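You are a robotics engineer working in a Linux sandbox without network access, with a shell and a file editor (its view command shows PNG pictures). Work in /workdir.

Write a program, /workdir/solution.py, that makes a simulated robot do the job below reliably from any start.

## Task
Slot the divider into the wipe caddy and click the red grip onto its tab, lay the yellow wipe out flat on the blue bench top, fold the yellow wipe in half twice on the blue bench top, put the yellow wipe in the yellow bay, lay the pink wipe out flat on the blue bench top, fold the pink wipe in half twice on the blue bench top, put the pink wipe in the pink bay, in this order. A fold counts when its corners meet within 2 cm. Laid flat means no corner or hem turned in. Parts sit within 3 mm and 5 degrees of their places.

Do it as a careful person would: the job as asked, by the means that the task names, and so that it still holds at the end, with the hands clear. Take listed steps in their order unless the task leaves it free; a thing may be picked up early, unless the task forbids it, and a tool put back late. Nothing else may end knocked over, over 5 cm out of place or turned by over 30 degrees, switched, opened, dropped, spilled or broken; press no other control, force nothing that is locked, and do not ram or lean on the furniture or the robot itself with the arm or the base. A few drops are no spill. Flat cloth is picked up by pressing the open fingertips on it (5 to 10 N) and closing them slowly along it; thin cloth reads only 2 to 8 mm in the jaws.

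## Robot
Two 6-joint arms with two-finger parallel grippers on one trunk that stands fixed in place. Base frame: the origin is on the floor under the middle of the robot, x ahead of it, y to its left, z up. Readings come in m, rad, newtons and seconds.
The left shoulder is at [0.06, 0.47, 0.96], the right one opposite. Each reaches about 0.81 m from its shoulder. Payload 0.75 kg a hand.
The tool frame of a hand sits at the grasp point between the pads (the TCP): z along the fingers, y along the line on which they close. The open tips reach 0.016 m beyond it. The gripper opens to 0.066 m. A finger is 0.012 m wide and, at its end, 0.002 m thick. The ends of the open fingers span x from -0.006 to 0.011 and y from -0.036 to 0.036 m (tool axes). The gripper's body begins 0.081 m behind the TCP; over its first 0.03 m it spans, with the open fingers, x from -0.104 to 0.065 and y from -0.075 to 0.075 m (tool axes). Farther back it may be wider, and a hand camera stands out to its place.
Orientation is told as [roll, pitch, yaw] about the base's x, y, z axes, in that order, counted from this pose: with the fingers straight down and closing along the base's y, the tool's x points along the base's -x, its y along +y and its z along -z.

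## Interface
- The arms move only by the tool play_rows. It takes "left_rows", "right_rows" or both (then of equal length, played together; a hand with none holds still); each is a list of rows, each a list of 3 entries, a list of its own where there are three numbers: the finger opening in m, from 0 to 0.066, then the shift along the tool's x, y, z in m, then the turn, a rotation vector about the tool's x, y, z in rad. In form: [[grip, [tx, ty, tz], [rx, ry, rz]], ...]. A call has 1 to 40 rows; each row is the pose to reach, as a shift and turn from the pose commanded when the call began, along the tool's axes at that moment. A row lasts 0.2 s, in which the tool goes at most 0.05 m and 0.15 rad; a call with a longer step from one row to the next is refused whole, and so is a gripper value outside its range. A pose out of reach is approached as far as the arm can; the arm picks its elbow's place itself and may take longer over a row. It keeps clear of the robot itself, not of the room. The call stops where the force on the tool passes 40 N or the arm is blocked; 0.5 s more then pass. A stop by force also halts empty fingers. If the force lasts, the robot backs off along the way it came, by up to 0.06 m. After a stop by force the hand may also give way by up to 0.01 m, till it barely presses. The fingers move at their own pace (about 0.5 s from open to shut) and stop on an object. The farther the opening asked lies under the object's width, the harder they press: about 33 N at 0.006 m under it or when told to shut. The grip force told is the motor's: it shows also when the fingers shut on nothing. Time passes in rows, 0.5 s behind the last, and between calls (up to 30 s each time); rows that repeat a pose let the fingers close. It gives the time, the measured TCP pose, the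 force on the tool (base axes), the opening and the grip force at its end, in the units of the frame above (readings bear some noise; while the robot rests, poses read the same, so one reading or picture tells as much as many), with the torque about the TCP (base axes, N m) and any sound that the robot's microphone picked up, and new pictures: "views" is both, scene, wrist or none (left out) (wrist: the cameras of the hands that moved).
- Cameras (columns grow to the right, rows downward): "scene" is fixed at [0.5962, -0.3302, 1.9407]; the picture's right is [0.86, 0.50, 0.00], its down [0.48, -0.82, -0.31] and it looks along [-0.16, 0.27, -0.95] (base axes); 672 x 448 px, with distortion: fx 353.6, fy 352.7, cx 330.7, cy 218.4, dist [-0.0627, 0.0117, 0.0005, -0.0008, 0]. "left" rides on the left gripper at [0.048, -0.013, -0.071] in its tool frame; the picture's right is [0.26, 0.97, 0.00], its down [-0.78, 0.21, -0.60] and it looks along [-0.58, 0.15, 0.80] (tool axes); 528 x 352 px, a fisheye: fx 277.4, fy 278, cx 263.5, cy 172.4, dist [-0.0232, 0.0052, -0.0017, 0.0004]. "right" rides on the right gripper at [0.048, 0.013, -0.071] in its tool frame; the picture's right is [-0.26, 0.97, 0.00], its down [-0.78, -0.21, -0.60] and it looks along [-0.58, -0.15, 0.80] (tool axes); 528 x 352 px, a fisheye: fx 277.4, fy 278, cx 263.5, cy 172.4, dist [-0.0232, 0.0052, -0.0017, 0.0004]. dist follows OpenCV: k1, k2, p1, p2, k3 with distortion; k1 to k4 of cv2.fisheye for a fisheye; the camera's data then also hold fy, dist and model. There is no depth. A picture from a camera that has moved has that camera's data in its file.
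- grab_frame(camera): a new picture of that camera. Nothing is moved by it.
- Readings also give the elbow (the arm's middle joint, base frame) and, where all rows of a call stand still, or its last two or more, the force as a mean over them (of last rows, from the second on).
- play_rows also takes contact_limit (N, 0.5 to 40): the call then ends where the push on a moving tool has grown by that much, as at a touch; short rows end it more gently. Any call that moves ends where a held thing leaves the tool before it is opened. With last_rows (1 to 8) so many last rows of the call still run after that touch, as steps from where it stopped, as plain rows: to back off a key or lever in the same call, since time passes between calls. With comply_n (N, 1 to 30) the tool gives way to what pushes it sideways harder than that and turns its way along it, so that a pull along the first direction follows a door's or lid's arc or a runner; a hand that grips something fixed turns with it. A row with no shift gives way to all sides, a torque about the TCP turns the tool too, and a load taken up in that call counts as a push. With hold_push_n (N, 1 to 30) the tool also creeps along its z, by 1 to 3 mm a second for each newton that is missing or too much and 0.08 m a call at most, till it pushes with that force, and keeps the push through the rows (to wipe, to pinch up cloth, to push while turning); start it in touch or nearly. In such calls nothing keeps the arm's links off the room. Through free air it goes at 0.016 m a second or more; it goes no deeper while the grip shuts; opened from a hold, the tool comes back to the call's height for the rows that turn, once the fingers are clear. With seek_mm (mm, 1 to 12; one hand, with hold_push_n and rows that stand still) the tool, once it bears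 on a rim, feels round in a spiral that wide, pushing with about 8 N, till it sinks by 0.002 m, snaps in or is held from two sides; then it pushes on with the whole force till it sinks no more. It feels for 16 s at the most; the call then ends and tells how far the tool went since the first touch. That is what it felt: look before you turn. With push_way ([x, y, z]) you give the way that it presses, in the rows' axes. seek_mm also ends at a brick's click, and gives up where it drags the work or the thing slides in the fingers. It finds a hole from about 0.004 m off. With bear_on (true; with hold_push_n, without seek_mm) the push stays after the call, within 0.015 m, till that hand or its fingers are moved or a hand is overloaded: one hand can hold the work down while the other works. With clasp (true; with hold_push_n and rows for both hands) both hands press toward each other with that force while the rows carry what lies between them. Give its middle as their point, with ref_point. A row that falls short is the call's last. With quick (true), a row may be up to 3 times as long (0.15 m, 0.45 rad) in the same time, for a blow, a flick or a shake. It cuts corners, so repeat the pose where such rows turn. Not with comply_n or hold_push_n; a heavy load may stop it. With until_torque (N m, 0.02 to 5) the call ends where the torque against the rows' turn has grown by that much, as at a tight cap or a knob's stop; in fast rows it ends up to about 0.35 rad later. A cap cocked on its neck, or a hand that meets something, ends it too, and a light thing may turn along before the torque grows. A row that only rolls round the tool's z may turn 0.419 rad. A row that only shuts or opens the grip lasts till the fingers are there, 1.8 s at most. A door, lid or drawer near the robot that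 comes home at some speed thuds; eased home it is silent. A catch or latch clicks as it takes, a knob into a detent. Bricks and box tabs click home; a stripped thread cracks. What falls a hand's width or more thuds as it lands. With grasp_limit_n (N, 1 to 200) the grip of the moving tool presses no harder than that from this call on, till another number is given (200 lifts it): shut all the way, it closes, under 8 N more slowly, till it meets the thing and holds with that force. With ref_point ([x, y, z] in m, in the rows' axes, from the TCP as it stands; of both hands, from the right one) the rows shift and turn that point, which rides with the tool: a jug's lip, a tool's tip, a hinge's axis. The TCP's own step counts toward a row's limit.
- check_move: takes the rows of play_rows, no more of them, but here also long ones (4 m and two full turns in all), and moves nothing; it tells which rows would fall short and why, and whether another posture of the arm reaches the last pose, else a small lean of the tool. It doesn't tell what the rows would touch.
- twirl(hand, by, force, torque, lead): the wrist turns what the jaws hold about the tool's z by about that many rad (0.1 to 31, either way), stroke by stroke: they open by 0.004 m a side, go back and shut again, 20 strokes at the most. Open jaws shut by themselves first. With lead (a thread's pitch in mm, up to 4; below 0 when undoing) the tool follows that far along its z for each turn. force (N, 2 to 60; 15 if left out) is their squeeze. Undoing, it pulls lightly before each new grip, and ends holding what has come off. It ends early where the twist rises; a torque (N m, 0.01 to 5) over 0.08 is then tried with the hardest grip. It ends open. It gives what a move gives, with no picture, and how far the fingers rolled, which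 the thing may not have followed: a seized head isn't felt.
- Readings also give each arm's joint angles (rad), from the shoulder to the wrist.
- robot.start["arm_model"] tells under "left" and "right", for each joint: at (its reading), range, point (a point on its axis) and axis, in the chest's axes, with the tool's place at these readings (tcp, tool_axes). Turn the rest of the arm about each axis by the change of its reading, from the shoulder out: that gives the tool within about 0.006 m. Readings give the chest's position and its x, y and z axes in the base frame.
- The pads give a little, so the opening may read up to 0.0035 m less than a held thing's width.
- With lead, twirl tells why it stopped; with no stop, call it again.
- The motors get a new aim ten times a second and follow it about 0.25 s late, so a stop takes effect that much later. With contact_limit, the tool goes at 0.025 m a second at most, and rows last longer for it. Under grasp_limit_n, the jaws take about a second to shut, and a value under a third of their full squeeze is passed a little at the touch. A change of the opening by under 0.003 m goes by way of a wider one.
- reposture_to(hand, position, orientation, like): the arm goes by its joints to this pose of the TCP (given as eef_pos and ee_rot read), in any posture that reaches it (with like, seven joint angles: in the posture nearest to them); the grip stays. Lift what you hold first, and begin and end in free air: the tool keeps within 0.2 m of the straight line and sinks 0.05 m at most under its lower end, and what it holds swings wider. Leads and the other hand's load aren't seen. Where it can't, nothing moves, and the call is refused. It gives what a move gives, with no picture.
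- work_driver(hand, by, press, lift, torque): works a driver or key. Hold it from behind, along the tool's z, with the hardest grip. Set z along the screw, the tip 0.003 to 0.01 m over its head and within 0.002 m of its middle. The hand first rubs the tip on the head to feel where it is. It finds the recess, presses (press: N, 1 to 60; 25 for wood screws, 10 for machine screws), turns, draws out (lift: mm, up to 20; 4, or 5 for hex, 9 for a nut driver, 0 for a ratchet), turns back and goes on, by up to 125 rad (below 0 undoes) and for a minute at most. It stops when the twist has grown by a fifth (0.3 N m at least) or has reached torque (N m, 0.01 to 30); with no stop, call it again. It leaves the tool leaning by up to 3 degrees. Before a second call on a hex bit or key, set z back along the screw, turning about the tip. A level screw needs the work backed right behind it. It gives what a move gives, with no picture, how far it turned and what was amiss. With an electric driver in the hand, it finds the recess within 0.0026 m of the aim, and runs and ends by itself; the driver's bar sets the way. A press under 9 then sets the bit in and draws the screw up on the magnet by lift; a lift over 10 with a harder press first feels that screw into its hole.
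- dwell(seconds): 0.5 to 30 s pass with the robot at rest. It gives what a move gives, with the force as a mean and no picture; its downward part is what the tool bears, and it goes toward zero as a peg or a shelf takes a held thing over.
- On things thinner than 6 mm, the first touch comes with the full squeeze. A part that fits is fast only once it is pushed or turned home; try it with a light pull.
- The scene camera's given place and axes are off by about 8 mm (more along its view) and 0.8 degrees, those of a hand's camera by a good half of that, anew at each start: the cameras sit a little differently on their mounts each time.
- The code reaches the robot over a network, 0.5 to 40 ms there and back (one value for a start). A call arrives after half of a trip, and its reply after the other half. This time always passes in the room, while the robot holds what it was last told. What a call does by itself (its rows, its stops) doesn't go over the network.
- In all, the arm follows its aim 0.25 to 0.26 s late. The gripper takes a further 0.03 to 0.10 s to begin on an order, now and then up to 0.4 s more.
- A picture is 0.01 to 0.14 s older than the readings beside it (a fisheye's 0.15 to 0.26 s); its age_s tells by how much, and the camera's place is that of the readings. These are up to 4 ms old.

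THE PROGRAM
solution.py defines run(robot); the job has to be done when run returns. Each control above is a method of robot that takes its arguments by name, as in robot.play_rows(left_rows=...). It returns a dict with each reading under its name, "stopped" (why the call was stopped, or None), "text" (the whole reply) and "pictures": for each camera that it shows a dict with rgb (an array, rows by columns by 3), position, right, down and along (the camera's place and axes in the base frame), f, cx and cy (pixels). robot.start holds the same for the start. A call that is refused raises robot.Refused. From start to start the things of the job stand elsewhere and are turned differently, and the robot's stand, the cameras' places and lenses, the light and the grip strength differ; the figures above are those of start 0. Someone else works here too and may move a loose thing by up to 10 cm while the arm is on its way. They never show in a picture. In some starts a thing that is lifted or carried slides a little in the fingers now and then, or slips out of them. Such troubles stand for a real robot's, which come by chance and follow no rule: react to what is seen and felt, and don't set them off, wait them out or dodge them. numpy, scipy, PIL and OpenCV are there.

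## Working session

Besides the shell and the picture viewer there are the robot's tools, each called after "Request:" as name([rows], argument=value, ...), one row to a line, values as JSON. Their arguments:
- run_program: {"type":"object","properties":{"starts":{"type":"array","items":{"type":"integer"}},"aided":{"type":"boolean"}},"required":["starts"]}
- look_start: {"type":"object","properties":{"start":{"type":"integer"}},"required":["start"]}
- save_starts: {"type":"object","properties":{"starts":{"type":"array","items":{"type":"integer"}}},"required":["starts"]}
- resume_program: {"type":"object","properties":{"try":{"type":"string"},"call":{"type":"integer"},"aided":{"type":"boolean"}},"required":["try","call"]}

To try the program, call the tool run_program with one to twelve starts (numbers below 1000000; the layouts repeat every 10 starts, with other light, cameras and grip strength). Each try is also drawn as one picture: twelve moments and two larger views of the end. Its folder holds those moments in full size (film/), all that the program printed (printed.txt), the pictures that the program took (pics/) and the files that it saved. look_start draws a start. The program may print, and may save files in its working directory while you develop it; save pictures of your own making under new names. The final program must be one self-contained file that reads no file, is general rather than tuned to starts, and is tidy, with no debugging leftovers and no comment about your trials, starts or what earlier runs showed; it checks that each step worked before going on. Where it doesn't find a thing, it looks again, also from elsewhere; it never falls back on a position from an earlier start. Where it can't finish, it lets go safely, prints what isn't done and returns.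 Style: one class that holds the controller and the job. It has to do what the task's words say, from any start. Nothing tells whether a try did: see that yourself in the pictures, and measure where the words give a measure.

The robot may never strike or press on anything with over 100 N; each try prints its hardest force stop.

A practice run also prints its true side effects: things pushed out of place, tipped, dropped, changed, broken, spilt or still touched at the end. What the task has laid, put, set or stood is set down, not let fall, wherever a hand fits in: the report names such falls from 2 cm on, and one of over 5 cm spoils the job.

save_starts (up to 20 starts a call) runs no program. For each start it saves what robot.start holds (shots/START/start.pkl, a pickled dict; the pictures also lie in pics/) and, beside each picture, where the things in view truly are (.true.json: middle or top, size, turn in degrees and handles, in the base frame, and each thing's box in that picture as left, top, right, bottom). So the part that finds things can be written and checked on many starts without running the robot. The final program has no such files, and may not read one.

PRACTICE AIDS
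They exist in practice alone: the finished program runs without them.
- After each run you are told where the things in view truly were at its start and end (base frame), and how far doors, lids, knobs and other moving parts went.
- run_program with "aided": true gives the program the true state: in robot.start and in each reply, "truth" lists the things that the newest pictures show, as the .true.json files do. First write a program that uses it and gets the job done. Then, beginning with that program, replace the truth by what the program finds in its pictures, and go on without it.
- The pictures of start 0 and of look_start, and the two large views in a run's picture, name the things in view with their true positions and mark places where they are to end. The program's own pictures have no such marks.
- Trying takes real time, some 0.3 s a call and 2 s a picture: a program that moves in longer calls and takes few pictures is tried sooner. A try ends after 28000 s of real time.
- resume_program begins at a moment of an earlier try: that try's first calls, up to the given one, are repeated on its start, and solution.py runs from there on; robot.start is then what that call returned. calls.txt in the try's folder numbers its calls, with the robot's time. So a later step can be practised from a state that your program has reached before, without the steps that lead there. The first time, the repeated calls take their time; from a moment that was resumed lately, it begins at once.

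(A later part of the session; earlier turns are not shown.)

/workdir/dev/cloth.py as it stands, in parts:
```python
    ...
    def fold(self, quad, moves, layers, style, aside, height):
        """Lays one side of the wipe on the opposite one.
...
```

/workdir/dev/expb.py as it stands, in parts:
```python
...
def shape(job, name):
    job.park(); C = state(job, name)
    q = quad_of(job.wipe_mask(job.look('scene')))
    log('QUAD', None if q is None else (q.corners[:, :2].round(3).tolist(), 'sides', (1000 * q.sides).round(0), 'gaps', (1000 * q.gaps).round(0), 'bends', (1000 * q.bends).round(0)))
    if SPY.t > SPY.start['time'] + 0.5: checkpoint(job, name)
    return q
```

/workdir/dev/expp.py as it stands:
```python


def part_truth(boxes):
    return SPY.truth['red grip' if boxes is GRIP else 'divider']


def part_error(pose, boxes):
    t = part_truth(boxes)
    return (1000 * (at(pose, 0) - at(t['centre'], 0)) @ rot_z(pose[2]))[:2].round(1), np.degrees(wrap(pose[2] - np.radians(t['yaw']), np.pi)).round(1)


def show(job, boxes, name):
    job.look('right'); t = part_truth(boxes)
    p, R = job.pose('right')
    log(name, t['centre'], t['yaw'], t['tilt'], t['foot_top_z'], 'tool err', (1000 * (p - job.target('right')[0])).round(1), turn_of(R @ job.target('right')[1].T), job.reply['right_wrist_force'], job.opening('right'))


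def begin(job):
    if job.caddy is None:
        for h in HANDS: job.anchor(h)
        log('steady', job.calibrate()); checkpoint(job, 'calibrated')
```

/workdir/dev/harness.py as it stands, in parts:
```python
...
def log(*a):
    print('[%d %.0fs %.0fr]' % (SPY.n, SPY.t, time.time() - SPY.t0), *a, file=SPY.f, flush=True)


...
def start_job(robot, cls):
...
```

View /workdir/v/m.png

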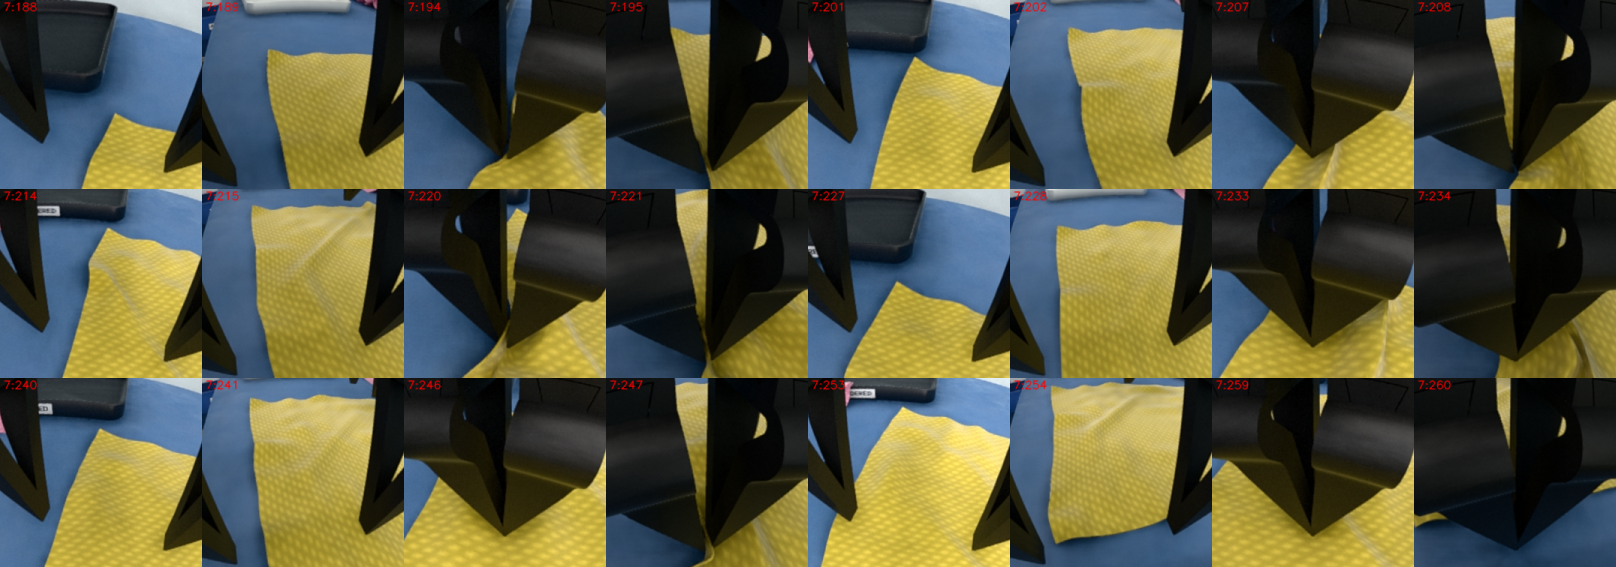

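```bash
cd /workdir; cat > ck.sh <<'E'
#!/bin/bash
# lists checkpoints of a run with the real call numbers
for r in "$@"; do grep "/$r/" /workdir/cks.txt | while read p m; do t=$(printf '%.1f' ${m##*,}); n=$(grep " $t s" /workdir/runs/$r/calls.txt | tail -1 | cut -d' ' -f1); echo "$r $(basename $p) t=$t call=$n $(grep "^\[$(basename $p .pkl | cut -c4-) .*CHECKPOINT" /workdir/runs/$r/log.txt | sed 's/.*CHECKPOINT//')"; done; done
E
chmod +x ck.sh; ./ck.sh 032_start7; head -3 runs/032_start7/calls.txt; tail -2 runs/032_start7/calls.txt
cd dev; cat > exp6.py <<'E'


def run(robot):
    job = start_job(robot, WipeJob)
    q = shape(job, 'strip')
    if not job.fold(q, {'left': (3, 0, 2)}, 2, (0.028, 0.009, 0.003), 0.074, 0.12): return
    q = shape(job, 'pack')
E
cd ..; ./build.sh core.py cloth.py parts.py harness.py expb.py expp.py exp6.py
```

```text
032_start7 ck_217.pkl t=320.7 call=214  strip
032_start7 ck_238.pkl t=354.6 call=236  pack
1 0.8 s reposture_to
2 1.5 s reposture_to
3 4.5 s play_rows
235 354.6 s grab_frame
236 354.6 s grab_frame
```

```bash
cd /workdir && ls dev && wc -l dev/*.py && cat build.sh && cat dev/const.py
```

```text
base.py
cloth.py
cloth_old.py
const.py
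core.py
exp1.py
exp2.py
exp3.py
exp4.py
exp5.py
exp6.py
exp7.py
exp8.py
expb.py
expf.py
expp.py
geo.py
harness.py
multi.py
off.py
parts.py
pvis.py
shape.py
sheet.py
show.py
spread_old.py
t_cam.py
t_err.py
t_err2.py
t_err3.py
t_err4.py
t_finger.py
t_k.py
t_lag.py
tools.py
vis.py
    31 dev/base.py
   104 dev/cloth.py
    73 dev/cloth_old.py
    73 dev/const.py
   393 dev/core.py
    56 dev/exp1.py
    50 dev/exp2.py
    25 dev/exp3.py
    34 dev/exp4.py
    25 dev/exp5.py
     7 dev/exp6.py
     8 dev/exp7.py
    38 dev/exp8.py
   118 dev/expb.py
    62 dev/expf.py
    21 dev/expp.py
   109 dev/geo.py
    89 dev/harness.py
    20 dev/multi.py
     6 dev/off.py
   135 dev/parts.py
    73 dev/pvis.py
    49 dev/shape.py
    23 dev/sheet.py
    32 dev/show.py
   156 dev/spread_old.py
    38 dev/t_cam.py
    12 dev/t_err.py
    28 dev/t_err2.py
    20 dev/t_err3.py
    27 dev/t_err4.py
    39 dev/t_finger.py
    17 dev/t_k.py
    20 dev/t_lag.py
    18 dev/tools.py
   295 dev/vis.py
  2324 total
#!/bin/bash
cd /workdir/dev; cat const.py geo.py vis.py shape.py pvis.py "$@" > ../solution.py; python3 -c "import ast;ast.parse(open('/workdir/solution.py').read())"
"""Fits a divider and its grip into a wipe caddy, then spreads, folds and stows two wipes.

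The arms first calibrate themselves on the bench and the caddy. From then on all poses are
true poses in the base frame, in metres and radians.
"""
from types import SimpleNamespace

import cv2
import numpy as np
from scipy import ndimage
from scipy.optimize import least_squares
from scipy.spatial.transform import Rotation

HANDS = ("left", "right")
SIDE = {"left": 1, "right": -1}
OTHER = {"left": "right", "right": "left"}
TRIES = 4
UP = np.array([0.0, 0.0, 1.0])
DOWN = np.diag([-1.0, 1.0, -1.0])

# The arms. Joints: base, shoulder, elbow, forearm roll, wrist, tool roll.
REACH_MARGIN = 0.02
SAG = np.array([0.0, 0.015, 0.010, 0.0, 0.001, 0.0])
STICTION = np.array([0.003, 0.009, 0.008, 0.0015, 0.002, 0.004])
STIFFNESS = np.array([250.0, 250.0, 250.0, 80.0, 80.0, 50.0])
OPEN = 0.066
TIP = 0.016
FINGER_MIDDLE = 0.0027
# Straight edges of a finger (tool axes, y from its pad): one end, the other end, the way out.
FINGER_EDGES = np.array([[[-0.0021, 0.0, TIP], [-0.0146, 0.0034, -0.019], [-1, -1, 0]],
                         [[0.0075, 0.0, TIP], [-0.0021, 0.0, TIP], [0, -1, 1]],
                         [[0.0075, 0.0022, TIP], [0.0116, 0.0108, -0.004], [1, 1, 0]]])
# Balls that cover a gripper (tool axes): x, y, z and radius.
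HAND_BALLS = np.array([[0.002, -0.01, 0.0, 0.011], [0.002, 0.01, 0.0, 0.011], [0, -0.015, -0.024, 0.018],
                       [0, 0.015, -0.024, 0.018], [0, -0.03, -0.055, 0.025], [0, 0.03, -0.055, 0.025],
                       [0, -0.05, -0.09, 0.032], [0, 0.05, -0.09, 0.032], [-0.08, 0, -0.105, 0.034],
                       [0.042, 0, -0.085, 0.034], [0, 0, -0.145, 0.045], [0, 0, -0.2, 0.045]])
PLATFORM_X, PLATFORM_Z = 0.16, 0.83

# The things. The caddy's own x runs from the yellow bay to the pink one.
BENCH_Z = 0.74
BENCH_SIZE = (0.59, 1.29)
CADDY_SIZE = (0.40, 0.20)
CADDY_FLOOR = BENCH_Z + 0.004
CADDY_RIM = BENCH_Z + 0.04
LABEL_SIZE = (0.05, 0.13)
LABEL_X = {"yellow": -0.07, "pink": 0.13}
BAY_X = {"yellow": -0.10, "pink": 0.10}
REST_SIZE = (0.12, 0.044)
REST_SEAT = BENCH_Z + 0.006
GRIP_SIZE = (0.05, 0.018, 0.022)
DIVIDER_HEIGHT, TAB_HEIGHT = 0.048, 0.018
# The boxes of the two parts: middle and size, from the middle of the part's lower side.
DIVIDER = np.array([[[0, 0, DIVIDER_HEIGHT / 2], [0.192, 0.004, DIVIDER_HEIGHT]],
                    [[0, 0, DIVIDER_HEIGHT + TAB_HEIGHT / 2], [0.036, 0.004, TAB_HEIGHT]]])
GRIP = np.array([[[0, 0, GRIP_SIZE[2] / 2], GRIP_SIZE]])
GRIP_SEAT = CADDY_FLOOR + 0.052
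GRIP_TOP = GRIP_SEAT + GRIP_SIZE[2]
TRAY_SIZE = (0.24, 0.19)
TRAY_RIM = BENCH_Z + 0.025
WIPE = 0.29
WIPE_THICKNESS = 0.0022
PINCH_GAP, PINCH_DEPTH = 0.011, 0.016
PINCH_PUSH = 7.0

# The level map onto which pictures are drawn: its corner, its cells and their size.
MAP_CORNER = np.array([0.05, -0.80])
MAP_SHAPE = (450, 850)
CELL = 0.002


class Trouble(Exception):
    """A step could not be done."""
```

```bash
cd /workdir && cat dev/core.py
```

```text
class WipeJob:
    """The controller of both arms, and the job."""

    def __init__(self, robot):
        self.robot = robot
        self.reply = start = robot.start
        points = {hand: np.array(start["arm_model"][hand]["point"]) for hand in HANDS}
        self.shoulder = {hand: start["chest position"] + points[hand][1] for hand in HANDS}
        chain = np.vstack([points["left"][[1, 3, 5]], start["arm_model"]["left"]["tcp"]])
        self.links = np.linalg.norm(np.diff(chain, axis=0), axis=1)
        self.offset = {hand: np.zeros(6) for hand in HANDS}
        self.lag = {hand: SAG.copy() for hand in HANDS}
        self.goal = {hand: self.read_joints(hand) for hand in HANDS}
        self.grip = {hand: OPEN for hand in HANDS}
        self.push = {hand: 0.0 for hand in HANDS}
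        self.mount = {}
        for hand in HANDS:
            position, axes = self.read_pose(hand)
            place, camera = camera_of(start["pictures"][hand])
            self.mount[hand] = axes.T @ (place - position), axes.T @ camera
        self.scene_pose = camera_of(start["pictures"]["scene"])
        self.caddy = self.bench = self.site = self.colour = None
        self.trays = {}
        self.snapped = False

    # ------------------------------------------------------------ kinematics

    def joints(self, hand, position, axes):
        """Joint angles for a tool pose; a pose out of reach gives the nearest that is not."""
        upper, fore, tool = self.links
        wrist = position - tool * axes[:, 2] - self.shoulder[hand]
        span = min(np.linalg.norm(wrist), upper + fore - 0.003)
        slope = np.arctan2(np.hypot(wrist[0], wrist[1]), wrist[2])
        lift = slope - np.arccos((upper ** 2 + span ** 2 - fore ** 2) / (2 * upper * span))
        forearm = slope + np.arccos((fore ** 2 + span ** 2 - upper ** 2) / (2 * fore * span))
        m = (rot_z(heading(wrist)) @ rot_y(forearm)).T @ axes
        roll = wrap(np.arctan2(m[1, 2], m[0, 2]), np.pi) if abs(m[1, 2]) > 1e-9 else 0.0
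        m = rot_z(-roll) @ m
        return np.array([heading(wrist), lift, forearm - lift, roll, np.arctan2(m[0, 2], m[2, 2]),
                         np.arctan2(m[1, 0], m[1, 1])])

    def forward(self, hand, q):
        upper, fore, tool = self.links
        forearm = rot_z(q[0]) @ rot_y(q[1] + q[2])
        axes = forearm @ rot_z(q[3]) @ rot_y(q[4]) @ rot_z(q[5])
        elbow = self.shoulder[hand] + upper * (rot_z(q[0]) @ rot_y(q[1]))[:, 2]
        return elbow + fore * forearm[:, 2] + tool * axes[:, 2], axes

    def reaches(self, hand, position, axes, margin=REACH_MARGIN):
        span = np.linalg.norm(position - self.links[2] * axes[:, 2] - self.shoulder[hand])
        if not 0.14 < span < self.links[0] + self.links[1] - margin:
            return False
        q = self.joints(hand, position, axes)
        return -1.5 < q[1] < 1.38 and abs(q[3]) < min(1.45, 0.01 + 4 * abs(q[4])) and -1.7 < q[4] < 2.05 and abs(q[5]) < 2.9

    def read_pose(self, hand):
        return np.array(self.reply[hand + "_eef_pos"]), from_rpy(self.reply[hand + "_ee_rot"])

    def read_joints(self, hand):
        q = self.joints(hand, *self.read_pose(hand))
        wrist = np.array(self.reply[hand + "_joint angles"][4:]) * [-SIDE[hand], 1, -SIDE[hand]]
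        return q if np.abs(q[3:] - wrist).max() < 0.01 else np.r_[q[:3], wrist]

    def pose(self, hand):
        """Where the tool truly is."""
        return self.forward(hand, self.read_joints(hand) + self.offset[hand])

    def target(self, hand):
        """Where the tool was last sent."""
        return self.forward(hand, self.goal[hand])

    def command(self, hand, state):
        """The pose to command for a state: the joints' goal, their lag and a downward push."""
        goal, lag, push = state[:6], state[6:12], state[12]
        strain = np.zeros(6)
        if push:
            heights = [self.forward(hand, goal + step)[0][2] for step in np.vstack([np.zeros(6), 1e-5 * np.eye(6)])]
            strain = -push * (np.array(heights[1:]) - heights[0]) / 1e-5 / STIFFNESS
        return self.forward(hand, goal - self.offset[hand] - lag + strain)

    def aim(self, hand):
        """The pose that the robot holds as commanded."""
        return self.command(hand, np.r_[self.goal[hand], self.lag[hand], self.push[hand]])

    def opening(self, hand):
        return self.reply[hand + "_opening"]

    def bearing(self, hand, point):
        return heading(point - self.shoulder[hand])

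    def tip(self, hand):
        """Where the fingertips were last sent."""
        position, axes = self.target(hand)
        return position + TIP * axes[:, 2]

    def yaw(self, hand):
        """The tool's turn about the upright, were it not leaning."""
        axes = self.target(hand)[1]
        tilt = np.cross(axes[:, 2], -UP)
        return heading(turn(unit(tilt) * np.arccos(np.clip(-axes[2, 2], -1, 1))) @ -axes[:, 0])

    def stance(self, hand, tip, yaw, level=False, least=0.0, tilt=np.eye(3)):
        """The most upright pose with the fingertips at a point, or None; level keeps both equally high, but for tilt."""
        toward = self.bearing(hand, tip)
        if level:
            toward = yaw + np.pi * (np.cos(yaw - toward) < 0)
        for lean in np.arange(least, 0.85 if level else 1.6, 0.02):
            axes = tilt @ attitude(yaw, lean, toward)
            if self.reaches(hand, tip - TIP * axes[:, 2], axes):
                return tip - TIP * axes[:, 2], axes
        return None

    def balls(self, hand, pose):
        """Middles and radii of balls that cover the gripper and the forearm."""
        q = self.joints(hand, *pose)
        forearm = (rot_z(q[0]) @ rot_y(q[1] + q[2]))[:, 2]
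        middles = pose[0] + HAND_BALLS[:, :3] @ pose[1].T
        return np.vstack([middles, middles[-1] - np.outer([0.06, 0.12, 0.18], forearm)]), np.r_[HAND_BALLS[:, 3], [0.04] * 3]

    def boxes(self):
        """What stands in the hands' way: x, y and heading, size and top of each."""
        return [(np.array([PLATFORM_X - 1, 0, 0]), (2, 2), PLATFORM_Z), (self.caddy, CADDY_SIZE, CADDY_RIM),
                (self.caddy, (GRIP_SIZE[1], GRIP_SIZE[0]), GRIP_TOP)] + [(pose, TRAY_SIZE, TRAY_RIM) for pose in self.trays.values()]

    def clearance(self, poses):
        """How much room there is between the two arms, and between them and the things round them."""
        balls = [self.balls(hand, pose) for hand, pose in poses.items()]
        middles, radii = map(np.concatenate, zip(*balls))
        room = min(np.min(np.hypot(outside(pose, size, middles), np.maximum(middles[:, 2] - top, 0)) - radii)
                   for pose, size, top in self.boxes())
        if len(balls) == 2:
            (a, ra), (b, rb) = balls
            room = min(room, np.min(np.linalg.norm(a[:, None] - b, axis=2) - ra[:, None] - rb))
        return room

    # ------------------------------------------------------------ moving

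    def lag_for(self, lag, motion):
        """The lag of the soft joints after they have been driven the given way."""
        low, high = SAG - STICTION, SAG + STICTION
        return np.where(motion > 0.0007, np.clip(lag, low - 0.012, low),
                        np.where(motion < -0.0007, np.clip(lag, high, high + 0.012), lag))

    def play(self, paths, grips=None, pushes=None, hold=0, **options):
        """Runs the hands through equally long lists of joint angles. Gives why it stopped, or None.

        grips and pushes give a hand's opening and downward force, for all rows or for each."""
        count = len(next(iter(paths.values())))
        states = {}
        for hand, path in paths.items():
            openings = np.broadcast_to((grips or {}).get(hand, self.grip[hand]), count)
            forces = np.broadcast_to((pushes or {}).get(hand, 0.0), count)
            states[hand] = [np.r_[self.goal[hand], self.lag[hand], self.push[hand], self.grip[hand]]]
            for goal, force, opening in zip(path, forces, openings):
                last = states[hand][-1]
                states[hand].append(np.r_[goal, self.lag_for(last[6:12], goal - last[:6]), force, opening])
        steps = [0.0]
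        for k in range(count):
            ends = [[self.command(hand, states[hand][k + i]) for i in (0, 1)] for hand in paths]
            parts = int(max(max(np.linalg.norm(b[0] - a[0]) / 0.046, np.linalg.norm(turn_of(a[1].T @ b[1])) / 0.14)
                            for a, b in ends)) + 1
            steps += [k + (i + 1) / parts for i in range(parts)]
        steps += [count] * hold
        for first in range(0, len(steps) - 1, 40):
            part = steps[first:first + 41]
            for hand in paths:
                origin, axes = self.aim(hand)
                rows = options[hand + "_rows"] = []
                for state in between(states[hand], part[1:]):
                    position, turned = self.command(hand, state)
                    rows.append([float(state[13]), (axes.T @ (position - origin)).tolist(),
                                 turn_of(axes.T @ turned).tolist()])
            self.reply = self.robot.play_rows(**options)
            self.snapped |= "snap" in self.reply["text"]
            for hand in paths:
                self.take_up(hand, between(states[hand], np.linspace(part[0], part[-1], 200)))
            if self.reply["stopped"]:
                break
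        return self.reply["stopped"]

    def take_up(self, hand, states):
        """Notes which command stands after a call that was to run through these states."""
        stopped, state = self.reply["stopped"], states[-1]
        if stopped:
            here = self.read_pose(hand)[0]
            state = min(states, key=lambda state: np.linalg.norm(self.command(hand, state)[0] - here))
            if "row's line" not in stopped:
                state = np.r_[self.read_joints(hand) + self.offset[hand], np.zeros(7), state[13]]
        self.goal[hand], self.lag[hand], self.push[hand], self.grip[hand] = state[:6], state[6:12], state[12], state[13]

    def glide(self, routes, speed=0.17, **options):
        """Moves the hands together along straight lines through equally long lists of poses."""
        poses = {hand: [self.target(hand)] + list(route) for hand, route in routes.items()}
        paths = {hand: [] for hand in routes}
        for leg in range(len(next(iter(routes.values())))):
            legs = {hand: (p[leg], p[leg + 1][0] - p[leg][0], turn_of(p[leg][1].T @ p[leg + 1][1]))
                    for hand, p in poses.items()}
            count = int(np.ceil(max(max(np.linalg.norm(shift) / (0.2 * speed), np.linalg.norm(spin) / 0.11, 1)
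                                    for _, shift, spin in legs.values()) - 0.01))
            for hand, ((position, axes), shift, spin) in legs.items():
                paths[hand] += [self.joints(hand, position + shift * t, axes @ turn(spin * t))
                                for t in np.arange(1, count + 1) / count]
        return self.play(paths, **options)

    def move(self, hand, position, axes=None, grip=None, **options):
        axes = self.target(hand)[1] if axes is None else axes
        grips = None if grip is None else {hand: grip}
        return self.glide({hand: [(np.asarray(position, float), axes)]}, grips=grips, **options)

    def shift(self, hand, by, **options):
        return self.move(hand, self.target(hand)[0] + by, **options)

    def swing(self, poses, floor=None, **options):
        """Moves the hands to their poses by their joints; between its ends the way stays above floor."""
        def raised(hand, q, lowest):
            position, axes = self.forward(hand, q)
            arm = self.joints(hand, at(position, max(position[2], lowest)), axes)[:3]
            return np.r_[arm, q[3], q[4] + (q[1:3] - arm[1:3]).sum() * np.cos(q[3]), q[5]]

        ends = {hand: (self.goal[hand], self.joints(hand, *pose)) for hand, pose in poses.items()}
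        count = int(max(np.abs((b - a) / [0.06, 0.08, 0.08, 0.12, 0.12, 0.12]).max() for a, b in ends.values())) + 1
        paths = {}
        for hand, (a, b) in ends.items():
            lowest = min(self.target(hand)[0][2], poses[hand][0][2]) if floor is None else floor
            paths[hand] = [raised(hand, q, lowest) for q in np.linspace(a, b, count + 1)] + [b]
        return self.play(paths, **options)

    def carry(self, routes, speed=0.15, lean=0.0, **options):
        """Takes the fingertips together through equally long lists of (x, y, z, yaw), leaning as needed."""
        marks = {hand: np.vstack([np.r_[self.tip(hand), self.yaw(hand)], route]) for hand, route in routes.items()}
        for hand, table in marks.items():
            bearings = np.array([self.bearing(hand, mark[:3]) for mark in table])
            table[:, 3] = bearings + wrap(table[:, 3] - bearings)
        legs = np.max([np.maximum(np.linalg.norm(np.diff(table[:, :3], axis=0), axis=1) / (0.2 * speed),
                                  np.abs(np.diff(table[:, 3])) / 0.12) for table in marks.values()], 0)
        counts = np.maximum(np.ceil(legs - 0.01), 1)
        steps = np.concatenate([k + np.arange(1, count + 1) / count for k, count in enumerate(counts)])
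        paths = {}
        for hand, table in marks.items():
            poses = [self.stance(hand, mark[:3], mark[3], least=lean) for mark in between(table, np.r_[0, steps])]
            if any(pose is None for pose in poses):
                raise Trouble("the %s hand cannot reach" % hand)
            rest = turn_of(self.target(hand)[1] @ poses[0][1].T)
            paths[hand] = []
            for k, (position, axes) in enumerate(poses[1:]):
                eased = turn(rest * max(0, 1 - (k + 1) / 10)) @ axes
                paths[hand].append(self.joints(hand, position + TIP * (axes - eased)[:, 2], eased))
        return self.play(paths, **options)

    def set_grip(self, grips, rows=1, hold=0, **options):
        """Takes the fingers evenly to these openings, over so many rows."""
        return self.play({hand: [self.goal[hand]] * rows for hand in grips}, hold=hold, grips={
            hand: np.linspace(self.grip[hand], end, rows + 1)[1:] for hand, end in grips.items()},
            pushes=dict(self.push), **options)

    def anchor(self, hand):
        """Makes the robot's command equal to the tracked one again; only in free air."""
        position, axes = self.aim(hand)
        try:
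            self.reply = self.robot.reposture_to(hand=hand, position=position.tolist(), orientation=to_rpy(axes).tolist())
        except self.robot.Refused:
            self.goal[hand] = self.read_joints(hand) + self.offset[hand]

    def park(self, hands=HANDS, aside=0.0):
        """Takes the hands out of the scene camera's way."""
        poses = {hand: (self.shoulder[hand] + [0.19 - aside / 2, (0.08 + aside) * SIDE[hand], 0.08], attitude(0.4 * SIDE[hand]))
                 for hand in hands}
        poses = {hand: pose for hand, pose in poses.items() if np.linalg.norm(pose[0] - self.target(hand)[0]) > 0.02}
        if poses:
            self.swing(poses)

    # ------------------------------------------------------------ looking

    def look(self, camera):
        """A new view with the calibrated pose of its camera; a hand should have come to rest."""
        view = make_view(self.robot.grab_frame(camera=camera)["pictures"][camera])
        if camera == "scene":
            view.place, view.axes = self.scene_pose
        else:
            view.joints = self.read_joints(camera)
            view.place, view.axes = self.camera_pose(camera, view.joints, self.offset[camera], self.mount[camera])
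        return view

    def camera_pose(self, hand, q, offset, mount):
        position, axes = self.forward(hand, q + offset)
        return position + axes @ mount[0], axes @ mount[1]

    def fit_caddy(self, view, caddy):
        """The caddy's pose fitted to its edges in a view, or None where too few of them are seen."""
        for reach, scale in ((9, 3), (4, 1)):
            edges = furniture_edges(view, caddy, self.bench, reach, bench_too=False)
            if len(edges[0]) < 25:
                return None
            fit = least_squares(lambda pose: furniture_misfit(view, view.place, view.axes, pose, self.bench, edges),
                                caddy, x_scale=[1, 1, 5], loss="cauchy", f_scale=scale, max_nfev=12)
            caddy = fit.x
        log('fit_caddy', len(edges[0]), np.sum(np.abs(fit.fun) < 1), (1000 * (caddy - self.caddy)).round(1))
        return caddy if np.sum(np.abs(fit.fun) < 1) > max(20, 0.5 * len(fit.fun)) else None

    def overview(self):
        """A scene picture with both arms out of the way, in which the caddy is found."""
        for attempt in range(4):
            self.park(aside=0.05 * attempt)
            view = self.look("scene")
            caddy = find_caddy(view)
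            if caddy is not None:
                return view, caddy
        raise Trouble("the caddy was not found")

    def survey(self):
        """Takes an overview and notes the caddy's place if it has been moved."""
        view, caddy = self.overview()
        fitted = self.fit_caddy(view, caddy)
        caddy = caddy if fitted is None else fitted
        if apart(caddy, self.caddy) > 0.003:
            self.caddy = caddy
        return view

    def calibration_poses(self, hand):
        """Varied poses from which a hand sees the labels and the edges of the bench."""
        if hand == "right":
            spots = [(-0.10, 0.0, 0.21, 0.0, 0.0), (-0.02, -0.08, 0.15, 1.3, 0.0), (-0.14, -0.04, 0.12, 0.3, 0.3),
                     (-0.03, 0.08, 0.15, -1.3, 0.1), (-0.10, 0.22, 0.17, -0.7, 0.5)]
        else:
            spots = [(-0.10, 0.25, 0.21, -0.9, 0.2), (-0.13, 0.16, 0.14, -0.4, 0.5), (0.02, 0.30, 0.15, -1.7, 0.3),
                     (-0.12, 0.42, 0.24, -1.1, 0.0)]
        for x, y, height, yaw, lean in spots:
            position = placed(self.caddy, [x, y, BENCH_Z + height])
            for more in np.arange(0, 0.8, 0.05):
                axes = attitude(self.caddy[2] + yaw, lean + more, self.bearing(hand, position))
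                if self.reaches(hand, position, axes, 0.02):
                    yield position, axes
                    break

    def calibrate(self):
        """Fits the joint offsets, the cameras' mounts and the furniture's place to pictures of it.

        Gives whether the caddy has stood still meanwhile."""
        scene, self.caddy = self.overview()
        self.bench = find_bench(scene)
        first = dict(self.mount), self.scene_pose, np.r_[self.caddy, self.bench]
        arm_spread = [0.03, 0.012, 0.012, 0.08, 0.04, 0.06] + [0.004] * 3 + [0.008] * 3
        spread = np.array(arm_spread * 2 + [0.008] * 3 + [0.012] * 3 + [0.05] * 6)
        shots = [("scene", scene)]

        def unpack(x):
            arms = {hand: (part[:6], (first[0][hand][0] + part[6:9], turn(part[9:]) @ first[0][hand][1]))
                    for hand, part in zip(HANDS, (x[:12], x[12:24]))}
            return arms, (first[1][0] + x[24:27], turn(x[27:30]) @ first[1][1]), first[2] + x[30:]

        def misfit(x, scale):
            arms, scene_pose, furniture = unpack(x)
            errors = []
            for camera, view in shots:
                pose = scene_pose if camera == "scene" else self.camera_pose(camera, view.joints, *arms[camera])
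                errors.append(furniture_misfit(view, *pose, furniture[:3], furniture[3:], view.edges)
                              * (3 if camera == "scene" else 1))
                if camera != "scene":
                    (place, axes), (seen, points, alongs) = arms[camera][1], view.fingers
                    errors.append(line_misfit(view, place, seen @ axes.T, points, alongs))
            errors = np.concatenate(errors) / scale
            return np.r_[0.3 * np.sign(errors) * np.sqrt(np.log1p(errors ** 2)), x / spread]

        def refit(x, views, rounds):
            for reach, scale in rounds:
                for camera, view in views:
                    view.edges = furniture_edges(view, self.caddy, self.bench, reach)
                    if camera != "scene":
                        view.fingers = finger_edges(view, self.mount[camera], 18 if reach > 10 else reach)
                x = least_squares(misfit, x, args=(scale,), x_scale=spread, max_nfev=6).x
                arms, self.scene_pose, furniture = unpack(x)
                self.caddy, self.bench = furniture[:3], furniture[3:]
                for hand in HANDS:
                    self.goal[hand] = self.goal[hand] + arms[hand][0] - self.offset[hand]
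                    self.offset[hand], self.mount[hand] = arms[hand]
                for camera, view in shots:
                    view.place, view.axes = self.scene_pose if camera == "scene" \
                        else self.camera_pose(camera, view.joints, *arms[camera])
            return x

        x = refit(np.zeros(36), shots, ((6, 6), (3, 2)))
        for hand in HANDS[::-1]:
            for pose in self.calibration_poses(hand):
                self.swing({hand: pose}, hold=2)
                view = self.look(hand)
                view.axes = view.axes @ best_turn(view, self.caddy, self.bench)
                shots.append((hand, view))
                x = refit(x, shots[-1:], ((14, 4), (5, 1.5)))
            self.park([hand])
        refit(x, shots, ((5, 1.5), (3, 1.0)))
        return apart(find_caddy(scene), self.overview()[1]) < 0.006
```

```bash
cd /workdir && cat dev/cloth.py dev/exp6.py dev/harness.py dev/expb.py
```

```text
    # ------------------------------------------------------------ holding a wipe

    def wipe_mask(self, view, z=BENCH_Z + WIPE_THICKNESS):
        """Where the wipe covers the level map, or None."""
        label = placed(self.caddy, rectangle([LABEL_X[self.colour], 0, 0], *np.add(LABEL_SIZE, 0.03)))
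        mask = to_map(view, getattr(view, self.colour), z) & ~map_polygon(label)
        found = blobs(shrunk(grown(mask & map_polygon(outline_of(self.bench, np.add(BENCH_SIZE, 0.1))), 1), 1), 800)
        return ndimage.binary_fill_holes(found[0]) if found else None

    def holds(self, hand):
        return self.grip[hand] == 0 and self.opening(hand) > 0.0005

    def sight_corner(self, hand, corner, out, layers):
        """Where a hand's camera sees the square corner that is expected at a point; else that point."""
        def pose_of(x):
            return at(corner[:2] + x[:2], BENCH_Z), rot_z(out - np.pi / 4 + x[2])

        view, height = self.look(hand), layers * WIPE_THICKNESS
        colours = view.u - view.v, getattr(view, self.colour), view.blue
        x, share = fit_part(view, np.array([[[-0.05, -0.05, height / 2], [0.1, 0.1, height / 2]]]), pose_of,
                            np.array([0.01, 0.01, 0.05]), colours)
        log('corner', hand, (1000 * x).round(0), 'share %.2f' % share, 'truth', nearest(self, pose_of(x)[0]))
        return pose_of(x)[0] if share > 0.08 else corner

    def pinch_pose(self, hand, point, out, yaw, style):
        """The pose with one fingertip on the wipe, inset from a point of its border, and one on the bench; or None."""
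        inset, gap, step = style
        middle = at(point, BENCH_Z + step / 2 - 0.0006) + (gap - inset) / 2 * way(out)
        return self.stance(hand, middle, yaw, level=True, tilt=turn(step / (inset + gap) * way(out + np.pi / 2)))

    def hover(self, poses, height=0.045):
        self.swing({hand: (position + height * UP, axes) for hand, (position, axes) in poses.items()},
                   grips=dict.fromkeys(poses, OPEN), floor=GRIP_TOP + 0.04)
        for hand in poses:
            self.anchor(hand)

    def pinch(self, poses, outs, style, push=PINCH_PUSH):
        """Presses the open fingertips down across the wipe's border, closes them slowly and lifts a little."""
        width, steps = style[0] + style[1], np.linspace(0, 1, 6)[1:]
        self.glide({hand: [(position + 0.03 * UP, axes), (position, axes)] for hand, (position, axes) in poses.items()},
                   grips=dict.fromkeys(poses, width), speed=0.06)
        self.play({hand: [self.goal[hand]] * 2 for hand in poses}, pushes=dict.fromkeys(poses, [push / 2, push]), hold=1)
        for h in poses: log('down', h, (1000 * (self.pose(h)[0] - poses[h][0])).round(1), (turn_of(self.pose(h)[1] @ poses[h][1].T) @ way(outs[h] + np.pi / 2)).round(3))
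        self.play({hand: [self.joints(hand, position - t * width / 2 * way(outs[hand]), axes) for t in steps]
                   for hand, (position, axes) in poses.items()},
                  grips=dict.fromkeys(poses, width * (1 - steps)), pushes=dict.fromkeys(poses, push))
        self.glide({hand: [(self.target(hand)[0] + 0.015 * UP - 0.003 * way(outs[hand]), axes)]
                    for hand, (_, axes) in poses.items()}, speed=0.06, hold=1)
        for h in poses: self.look(h); log('pinched', h, self.opening(h), rel(self, h, truth(self)))
        return all(self.holds(hand) for hand in poses)

    def let_go(self, outs, stroke=0.03):
        """Opens the fingers a little, strokes what they held flat toward these headings and lifts the hands."""
        self.set_grip({hand: self.opening(hand) + 0.011 for hand in outs})
        poses = {hand: self.target(hand) for hand in outs}
        self.glide({hand: [(position + stroke * way(outs[hand]), axes)] for hand, (position, axes) in poses.items()}, speed=0.04)
        self.carry({hand: [np.r_[self.tip(hand) + 0.07 * UP, self.yaw(hand)]] for hand in outs})

    # ------------------------------------------------------------ folding

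    def fold(self, quad, moves, layers, style, aside, height):
        """Lays one side of the wipe on the opposite one.

        moves gives, for each hand, the corner beside which it pinches, the corner that this is to
        meet, and the next corner along its side."""
        def beside(corner, k, along):
            return corner + aside * unit(quad.corners[along] - quad.corners[k])

        plans = {}
        for hand, (k, goal, along) in moves.items():
            yaw = heading(quad.corners[k] - quad.corners[along])
            plans[hand] = yaw, yaw + np.pi / 2 * np.sign(np.cross(way(yaw), quad.corners[k] - quad.corners[goal])[2])
        poses = {hand: self.pinch_pose(hand, beside(quad.corners[k], k, along), *plans[hand][::-1], style)
                 for hand, (k, _, along) in moves.items()}
        log('room', self.clearance(poses), [np.arccos(-p[1][2, 2]).round(2) for p in poses.values()])
        self.hover(poses)
        for hand, (k, _, along) in moves.items():
            corner = self.sight_corner(hand, quad.corners[k], quad.outs[k], layers)
            poses[hand] = self.pinch_pose(hand, beside(corner, k, along), *plans[hand][::-1], style)
        if not self.pinch(poses, {hand: plans[hand][1] for hand in moves}, style):
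            return False
        routes, ends, outs = {}, {}, {}
        for hand, (k, goal, along) in moves.items():
            side = quad.corners[goal] - quad.corners[(k + 2) % 4]
            yaw = heading(side)
            outs[hand] = yaw + np.pi / 2 * np.sign(np.cross(side, quad.corners[goal] - quad.corners[k])[2])
            ends[hand] = np.r_[-aside * unit(side) - (style[0] - 0.003) * way(outs[hand]) + (0.003 + 2 * layers * WIPE_THICKNESS) * UP, yaw]
            start, end = np.r_[self.tip(hand), self.yaw(hand)], ends[hand] + np.r_[at(quad.corners[goal], BENCH_Z), 0]
            end[3] = start[3] + wrap(yaw - start[3])
            routes[hand] = [start + (end - start) * (t / 2 + (1 - np.cos(np.pi * t)) / 4) + [0, 0, height * np.sin(np.pi * t), 0]
                            for t in np.linspace(0, 0.76, 8)[1:]]
        self.carry(routes, speed=0.1, hold=2)
        if not all(self.holds(hand) for hand in moves):
            return False
        for hand, (k, goal, along) in moves.items():
            end = ends[hand] + np.r_[at(self.sight_corner(hand, quad.corners[goal], quad.outs[goal], layers), BENCH_Z), 0]
            routes[hand] = [end + [0, 0, 0.02, 0], end]
        self.carry(routes, speed=0.06, hold=1)
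        held = all(self.holds(hand) for hand in moves)
        for hand in moves: self.look(hand); log('laid', rel(self, hand, truth(self)))
        self.let_go(outs)
        for hand in moves: self.anchor(hand); self.look(hand)
        return held


def run(robot):
    job = start_job(robot, WipeJob)
    q = shape(job, 'strip')
    if not job.fold(q, {'left': (3, 0, 2)}, 2, (0.028, 0.009, 0.003), 0.074, 0.12): return
    q = shape(job, 'pack')


# ================================================================ development harness
import os, pickle, time, json
np.set_printoptions(precision=4, suppress=True, linewidth=220)


class Spy:
    def __init__(self, robot):
        self._r, self.start, self.Refused, self.n, self.truth, self.t = robot, robot.start, robot.Refused, 0, {}, 0
        self.f = open('log.txt', 'w'); self.job = None; self.t0 = time.time()
        self.note(robot.start)

    def note(self, reply):
        for t in reply.get('truth') or []:
            self.truth[t['name']] = t
        self.t = reply.get('time', self.t)

    def __getattr__(self, name):
        def call(**kw):
            reply = getattr(self._r, name)(**kw)
            self.n += 1
            self.note(reply)
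            if reply.get('stopped'):
                log('STOP', reply['stopped'])
            extra = [l for l in reply['text'].split('\n') if not l.startswith(('time', 'left', 'right', 'chest', 'taken', 'stopped', 'stops so'))]
            if extra: log('TEXT', extra)
            return reply
        return call


def log(*a):
    print('[%d %.0fs %.0fr]' % (SPY.n, SPY.t, time.time() - SPY.t0), *a, file=SPY.f, flush=True)


def mark_of(reply):
    return ','.join('%.4f' % v for v in [*reply['left_eef_pos'], *reply['right_eef_pos'], reply['time']])


def checkpoint(job, name):
    state = {k: v for k, v in job.__dict__.items() if k not in ('robot', 'reply') and not callable(v)}
    pickle.dump((SPY.n, state), open('ck_%d.pkl' % SPY.n, 'wb'))
    open('/workdir/cks.txt', 'a').write('%s/ck_%d.pkl %s\n' % (os.getcwd(), SPY.n, mark_of(job.reply)))
    log('CHECKPOINT', name)


def keep(name, thing):
    os.makedirs('dbg', exist_ok=True)
    pickle.dump(thing, open('dbg/%03d_%s.pkl' % (SPY.n, name), 'wb'))


def start_job(robot, cls):
    global SPY
    SPY = Spy(robot)
    if 'arm_model' in robot.start and robot.start['time'] < 0.01:
        job = cls(SPY)
    else:
        job = cls.__new__(cls)
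        words = open('/workdir/resume.txt').read().split()
        mine = np.array(mark_of(robot.start).split(','), float)
        known = [l.split() for l in open('/workdir/cks.txt')]
        known = [(np.abs((np.array(m.split(','), float) - mine) * ([1] * 6 + [0.01])).max(), p) for p, m in known]
        if known and min(known)[0] < 0.002: words = [min(known)[1]]
        log('resumed', words, min(known, default=None))
        n, state = pickle.load(open(words[0], 'rb'))
        job.__dict__.update(state); job.robot, job.reply = SPY, robot.start; SPY.n = n
        job.__dict__.setdefault('trays', {}); job.__dict__.setdefault('snapped', False)
        if len(words) > 1:
            SPY.n = int(words[1])
            for h in HANDS:
                job.goal[h], job.lag[h], job.push[h] = job.read_joints(h) + job.offset[h], SAG.copy(), 0.0
                job.grip[h] = job.opening(h) if job.opening(h) > 0.009 else 0.0
                job.anchor(h)
    look = job.look
    def logged_look(camera):
        view = look(camera)
        keep(camera, dict(lens=view.lens, place=view.place, axes=view.axes, truth=dict(SPY.truth), caddy=job.caddy, bench=job.bench,
                          pose={h: job.pose(h) for h in HANDS}, opening={h: job.opening(h) for h in HANDS}))
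        return view
    job.look = logged_look
    play = job.play
    def logged_play(paths, *a, **k):
        r = play(paths, *a, **k)
        with open('plays.pkl', 'ab') as f:
            for h in paths:
                pickle.dump((SPY.n, h, job.read_joints(h), job.goal[h] - job.offset[h] - job.lag[h], job.goal[h] - job.offset[h], job.reply[h + '_wrist_force'], job.reply[h + '_moment'], k.get('hold', 0), r), f)
        return r
    job.play = logged_play
    return job


def corners(job, colour):
    job.look('scene')
    t = SPY.truth[colour + ' wipe']
    log(colour, t['own_corners'], t.get('lies_open'), t.get('top_z'))
    return np.array(t['own_corners'])


def peer(job, h, mid, height=0.22):
    p = at(mid, BENCH_Z + height); b = job.bearing(h, p)
    for back in np.arange(0, 0.3, 0.02):
        pos = p - back * way(b)
        axes = attitude(b, np.arctan2(back + 0.03, height + 0.07) - 0.25)
        if job.reaches(h, pos, axes, 0.015): break
    job.swing({h: (pos, axes)}, grips={h: OPEN}, hold=2)
    return job.look(h)


def overview(job, h, colour):
    job.park([h])
    C = corners(job, colour)
    peer(job, h, np.array(SPY.truth[colour + ' wipe']['centre']))
    return C


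def catch(job, h, corner, out, inset=0.025, gap=0.005, tilt=0.06, push=7, pics=True, rows=4):
    """Edge catch: the outer finger stands on the bench beyond the corner."""
    width = inset + gap
    middle = at(corner, BENCH_Z) + (gap - width / 2) * way(out)
    b = job.bearing(h, middle); yaw = b + wrap(out + np.pi / 2 - b, np.pi)
    pose = job.stance(h, middle, yaw, level=True)
    axes = turn(tilt * way(out + np.pi / 2)) @ pose[1]
    pose = middle + 0.0005 * UP - TIP * axes[:, 2], axes
    job.swing({h: (pose[0] + 0.04 * UP, axes)}, grips={h: width}, floor=0.82)
    job.anchor(h)
    job.move(h, pose[0], speed=0.06)
    job.play({h: [job.goal[h]] * 2}, pushes={h: [push / 2, push]}, hold=1)
    p, R = job.pose(h)
    msg = 'catch %s in %.3f gap %.3f tilt %.2f: err %s real tilt %.3f lean %.2f F %s' % (h, inset, gap, tilt, (1000 * (p - pose[0])).round(1), -R[2, 1] * np.sign(R[:, 1] @ way(out)), np.arccos(-R[2, 2]), job.reply[h + '_wrist_force'])
    if pics: job.look(h)
    job.set_grip({h: 0}, rows=rows)
    o = job.opening(h)
    job.move(h, pose[0] + 0.035 * UP, speed=0.06, hold=1)
    log(msg, 'open', o, job.opening(h))
    if pics: job.look(h)
    return job.holds(h)


def facing(toward, lean, roll=0.0):
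    return attitude(toward, lean) @ rot_z(roll)


def watch(job, h, point, toward, back=0.2, lean=1.0, roll=0.0):
    """Puts the camera so that point is in the open part of its picture."""
    axes = facing(toward, lean, roll)
    ray = axes @ unit([-0.2, 0, 1.0])
    pos = point - back * ray - axes @ job.mount[h][0]
    assert job.reaches(h, pos, axes), (pos, job.joints(h, pos, axes))
    job.swing({h: (pos, axes)}, grips={h: OPEN}, hold=2)
    return job.look(h)


def side_pose(job, h, tip, lean, roll=0.0):
    axes = attitude(job.bearing(h, tip), lean) @ rot_z(roll)
    return tip - TIP * axes[:, 2], axes


def gaze(job, h, point, back=0.25, lean=1.0):
    """Camera on the arm's plane, back from the point."""
    axes = attitude(job.bearing(h, point), lean)
    ray = axes @ unit([-0.3, 0, 1.0])
    pos = point - back * ray - axes @ (job.mount[h][0] * [1, 0, 1])
    assert job.reaches(h, pos, axes), (pos, job.joints(h, pos, axes))
    job.swing({h: (pos, axes)}, grips={h: OPEN}, hold=2)
    return job.look(h)


def heap_grasp(job, h, colour):
    v = job.look('scene'); m = job.wipe_mask(v, colour, BENCH_Z + 0.03)
    depth = cv2.distanceTransform(np.uint8(m), cv2.DIST_L2, 5)
    p = map_points(np.unravel_index(np.argmax(depth), depth.shape), 0.752)
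    pose = job.stance(h, p, job.bearing(h, p))
    job.swing({h: (pose[0] + 0.1 * UP, pose[1])}, grips={h: 0.05})
    job.move(h, pose[0], speed=0.1)
    job.set_grip({h: 0}, rows=3)
    job.shift(h, 0.1 * UP)
    log('heap', job.opening(h))


def rel(job, h, C):
    return (1000 * (C - job.tip(h))).round(0).astype(int).tolist()




def truth(job, camera=None):
    if camera: job.look(camera)
    return np.array(SPY.truth[job.colour + ' wipe']['own_corners'])


def nearest(job, p):
    C = truth(job); k = np.argmin(np.linalg.norm((C - p)[:, :2], axis=1))
    return k, (1000 * (C[k] - at(p, BENCH_Z))).round(0)


def state(job, name):
    C = truth(job, 'scene'); t = SPY.truth[job.colour + ' wipe']
    log('STATE', name, t['own_corners'], 'open', t['lies_open'], 'top', t['top_z'], 'sides', np.linalg.norm(C - np.roll(C, 1, 0), axis=1).round(3))
    return C


def shape(job, name):
    job.park(); C = state(job, name)
    q = quad_of(job.wipe_mask(job.look('scene')))
    log('QUAD', None if q is None else (q.corners[:, :2].round(3).tolist(), 'sides', (1000 * q.sides).round(0), 'gaps', (1000 * q.gaps).round(0), 'bends', (1000 * q.bends).round(0)))
    if SPY.t > SPY.start['time'] + 0.5: checkpoint(job, name)
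    return q
```

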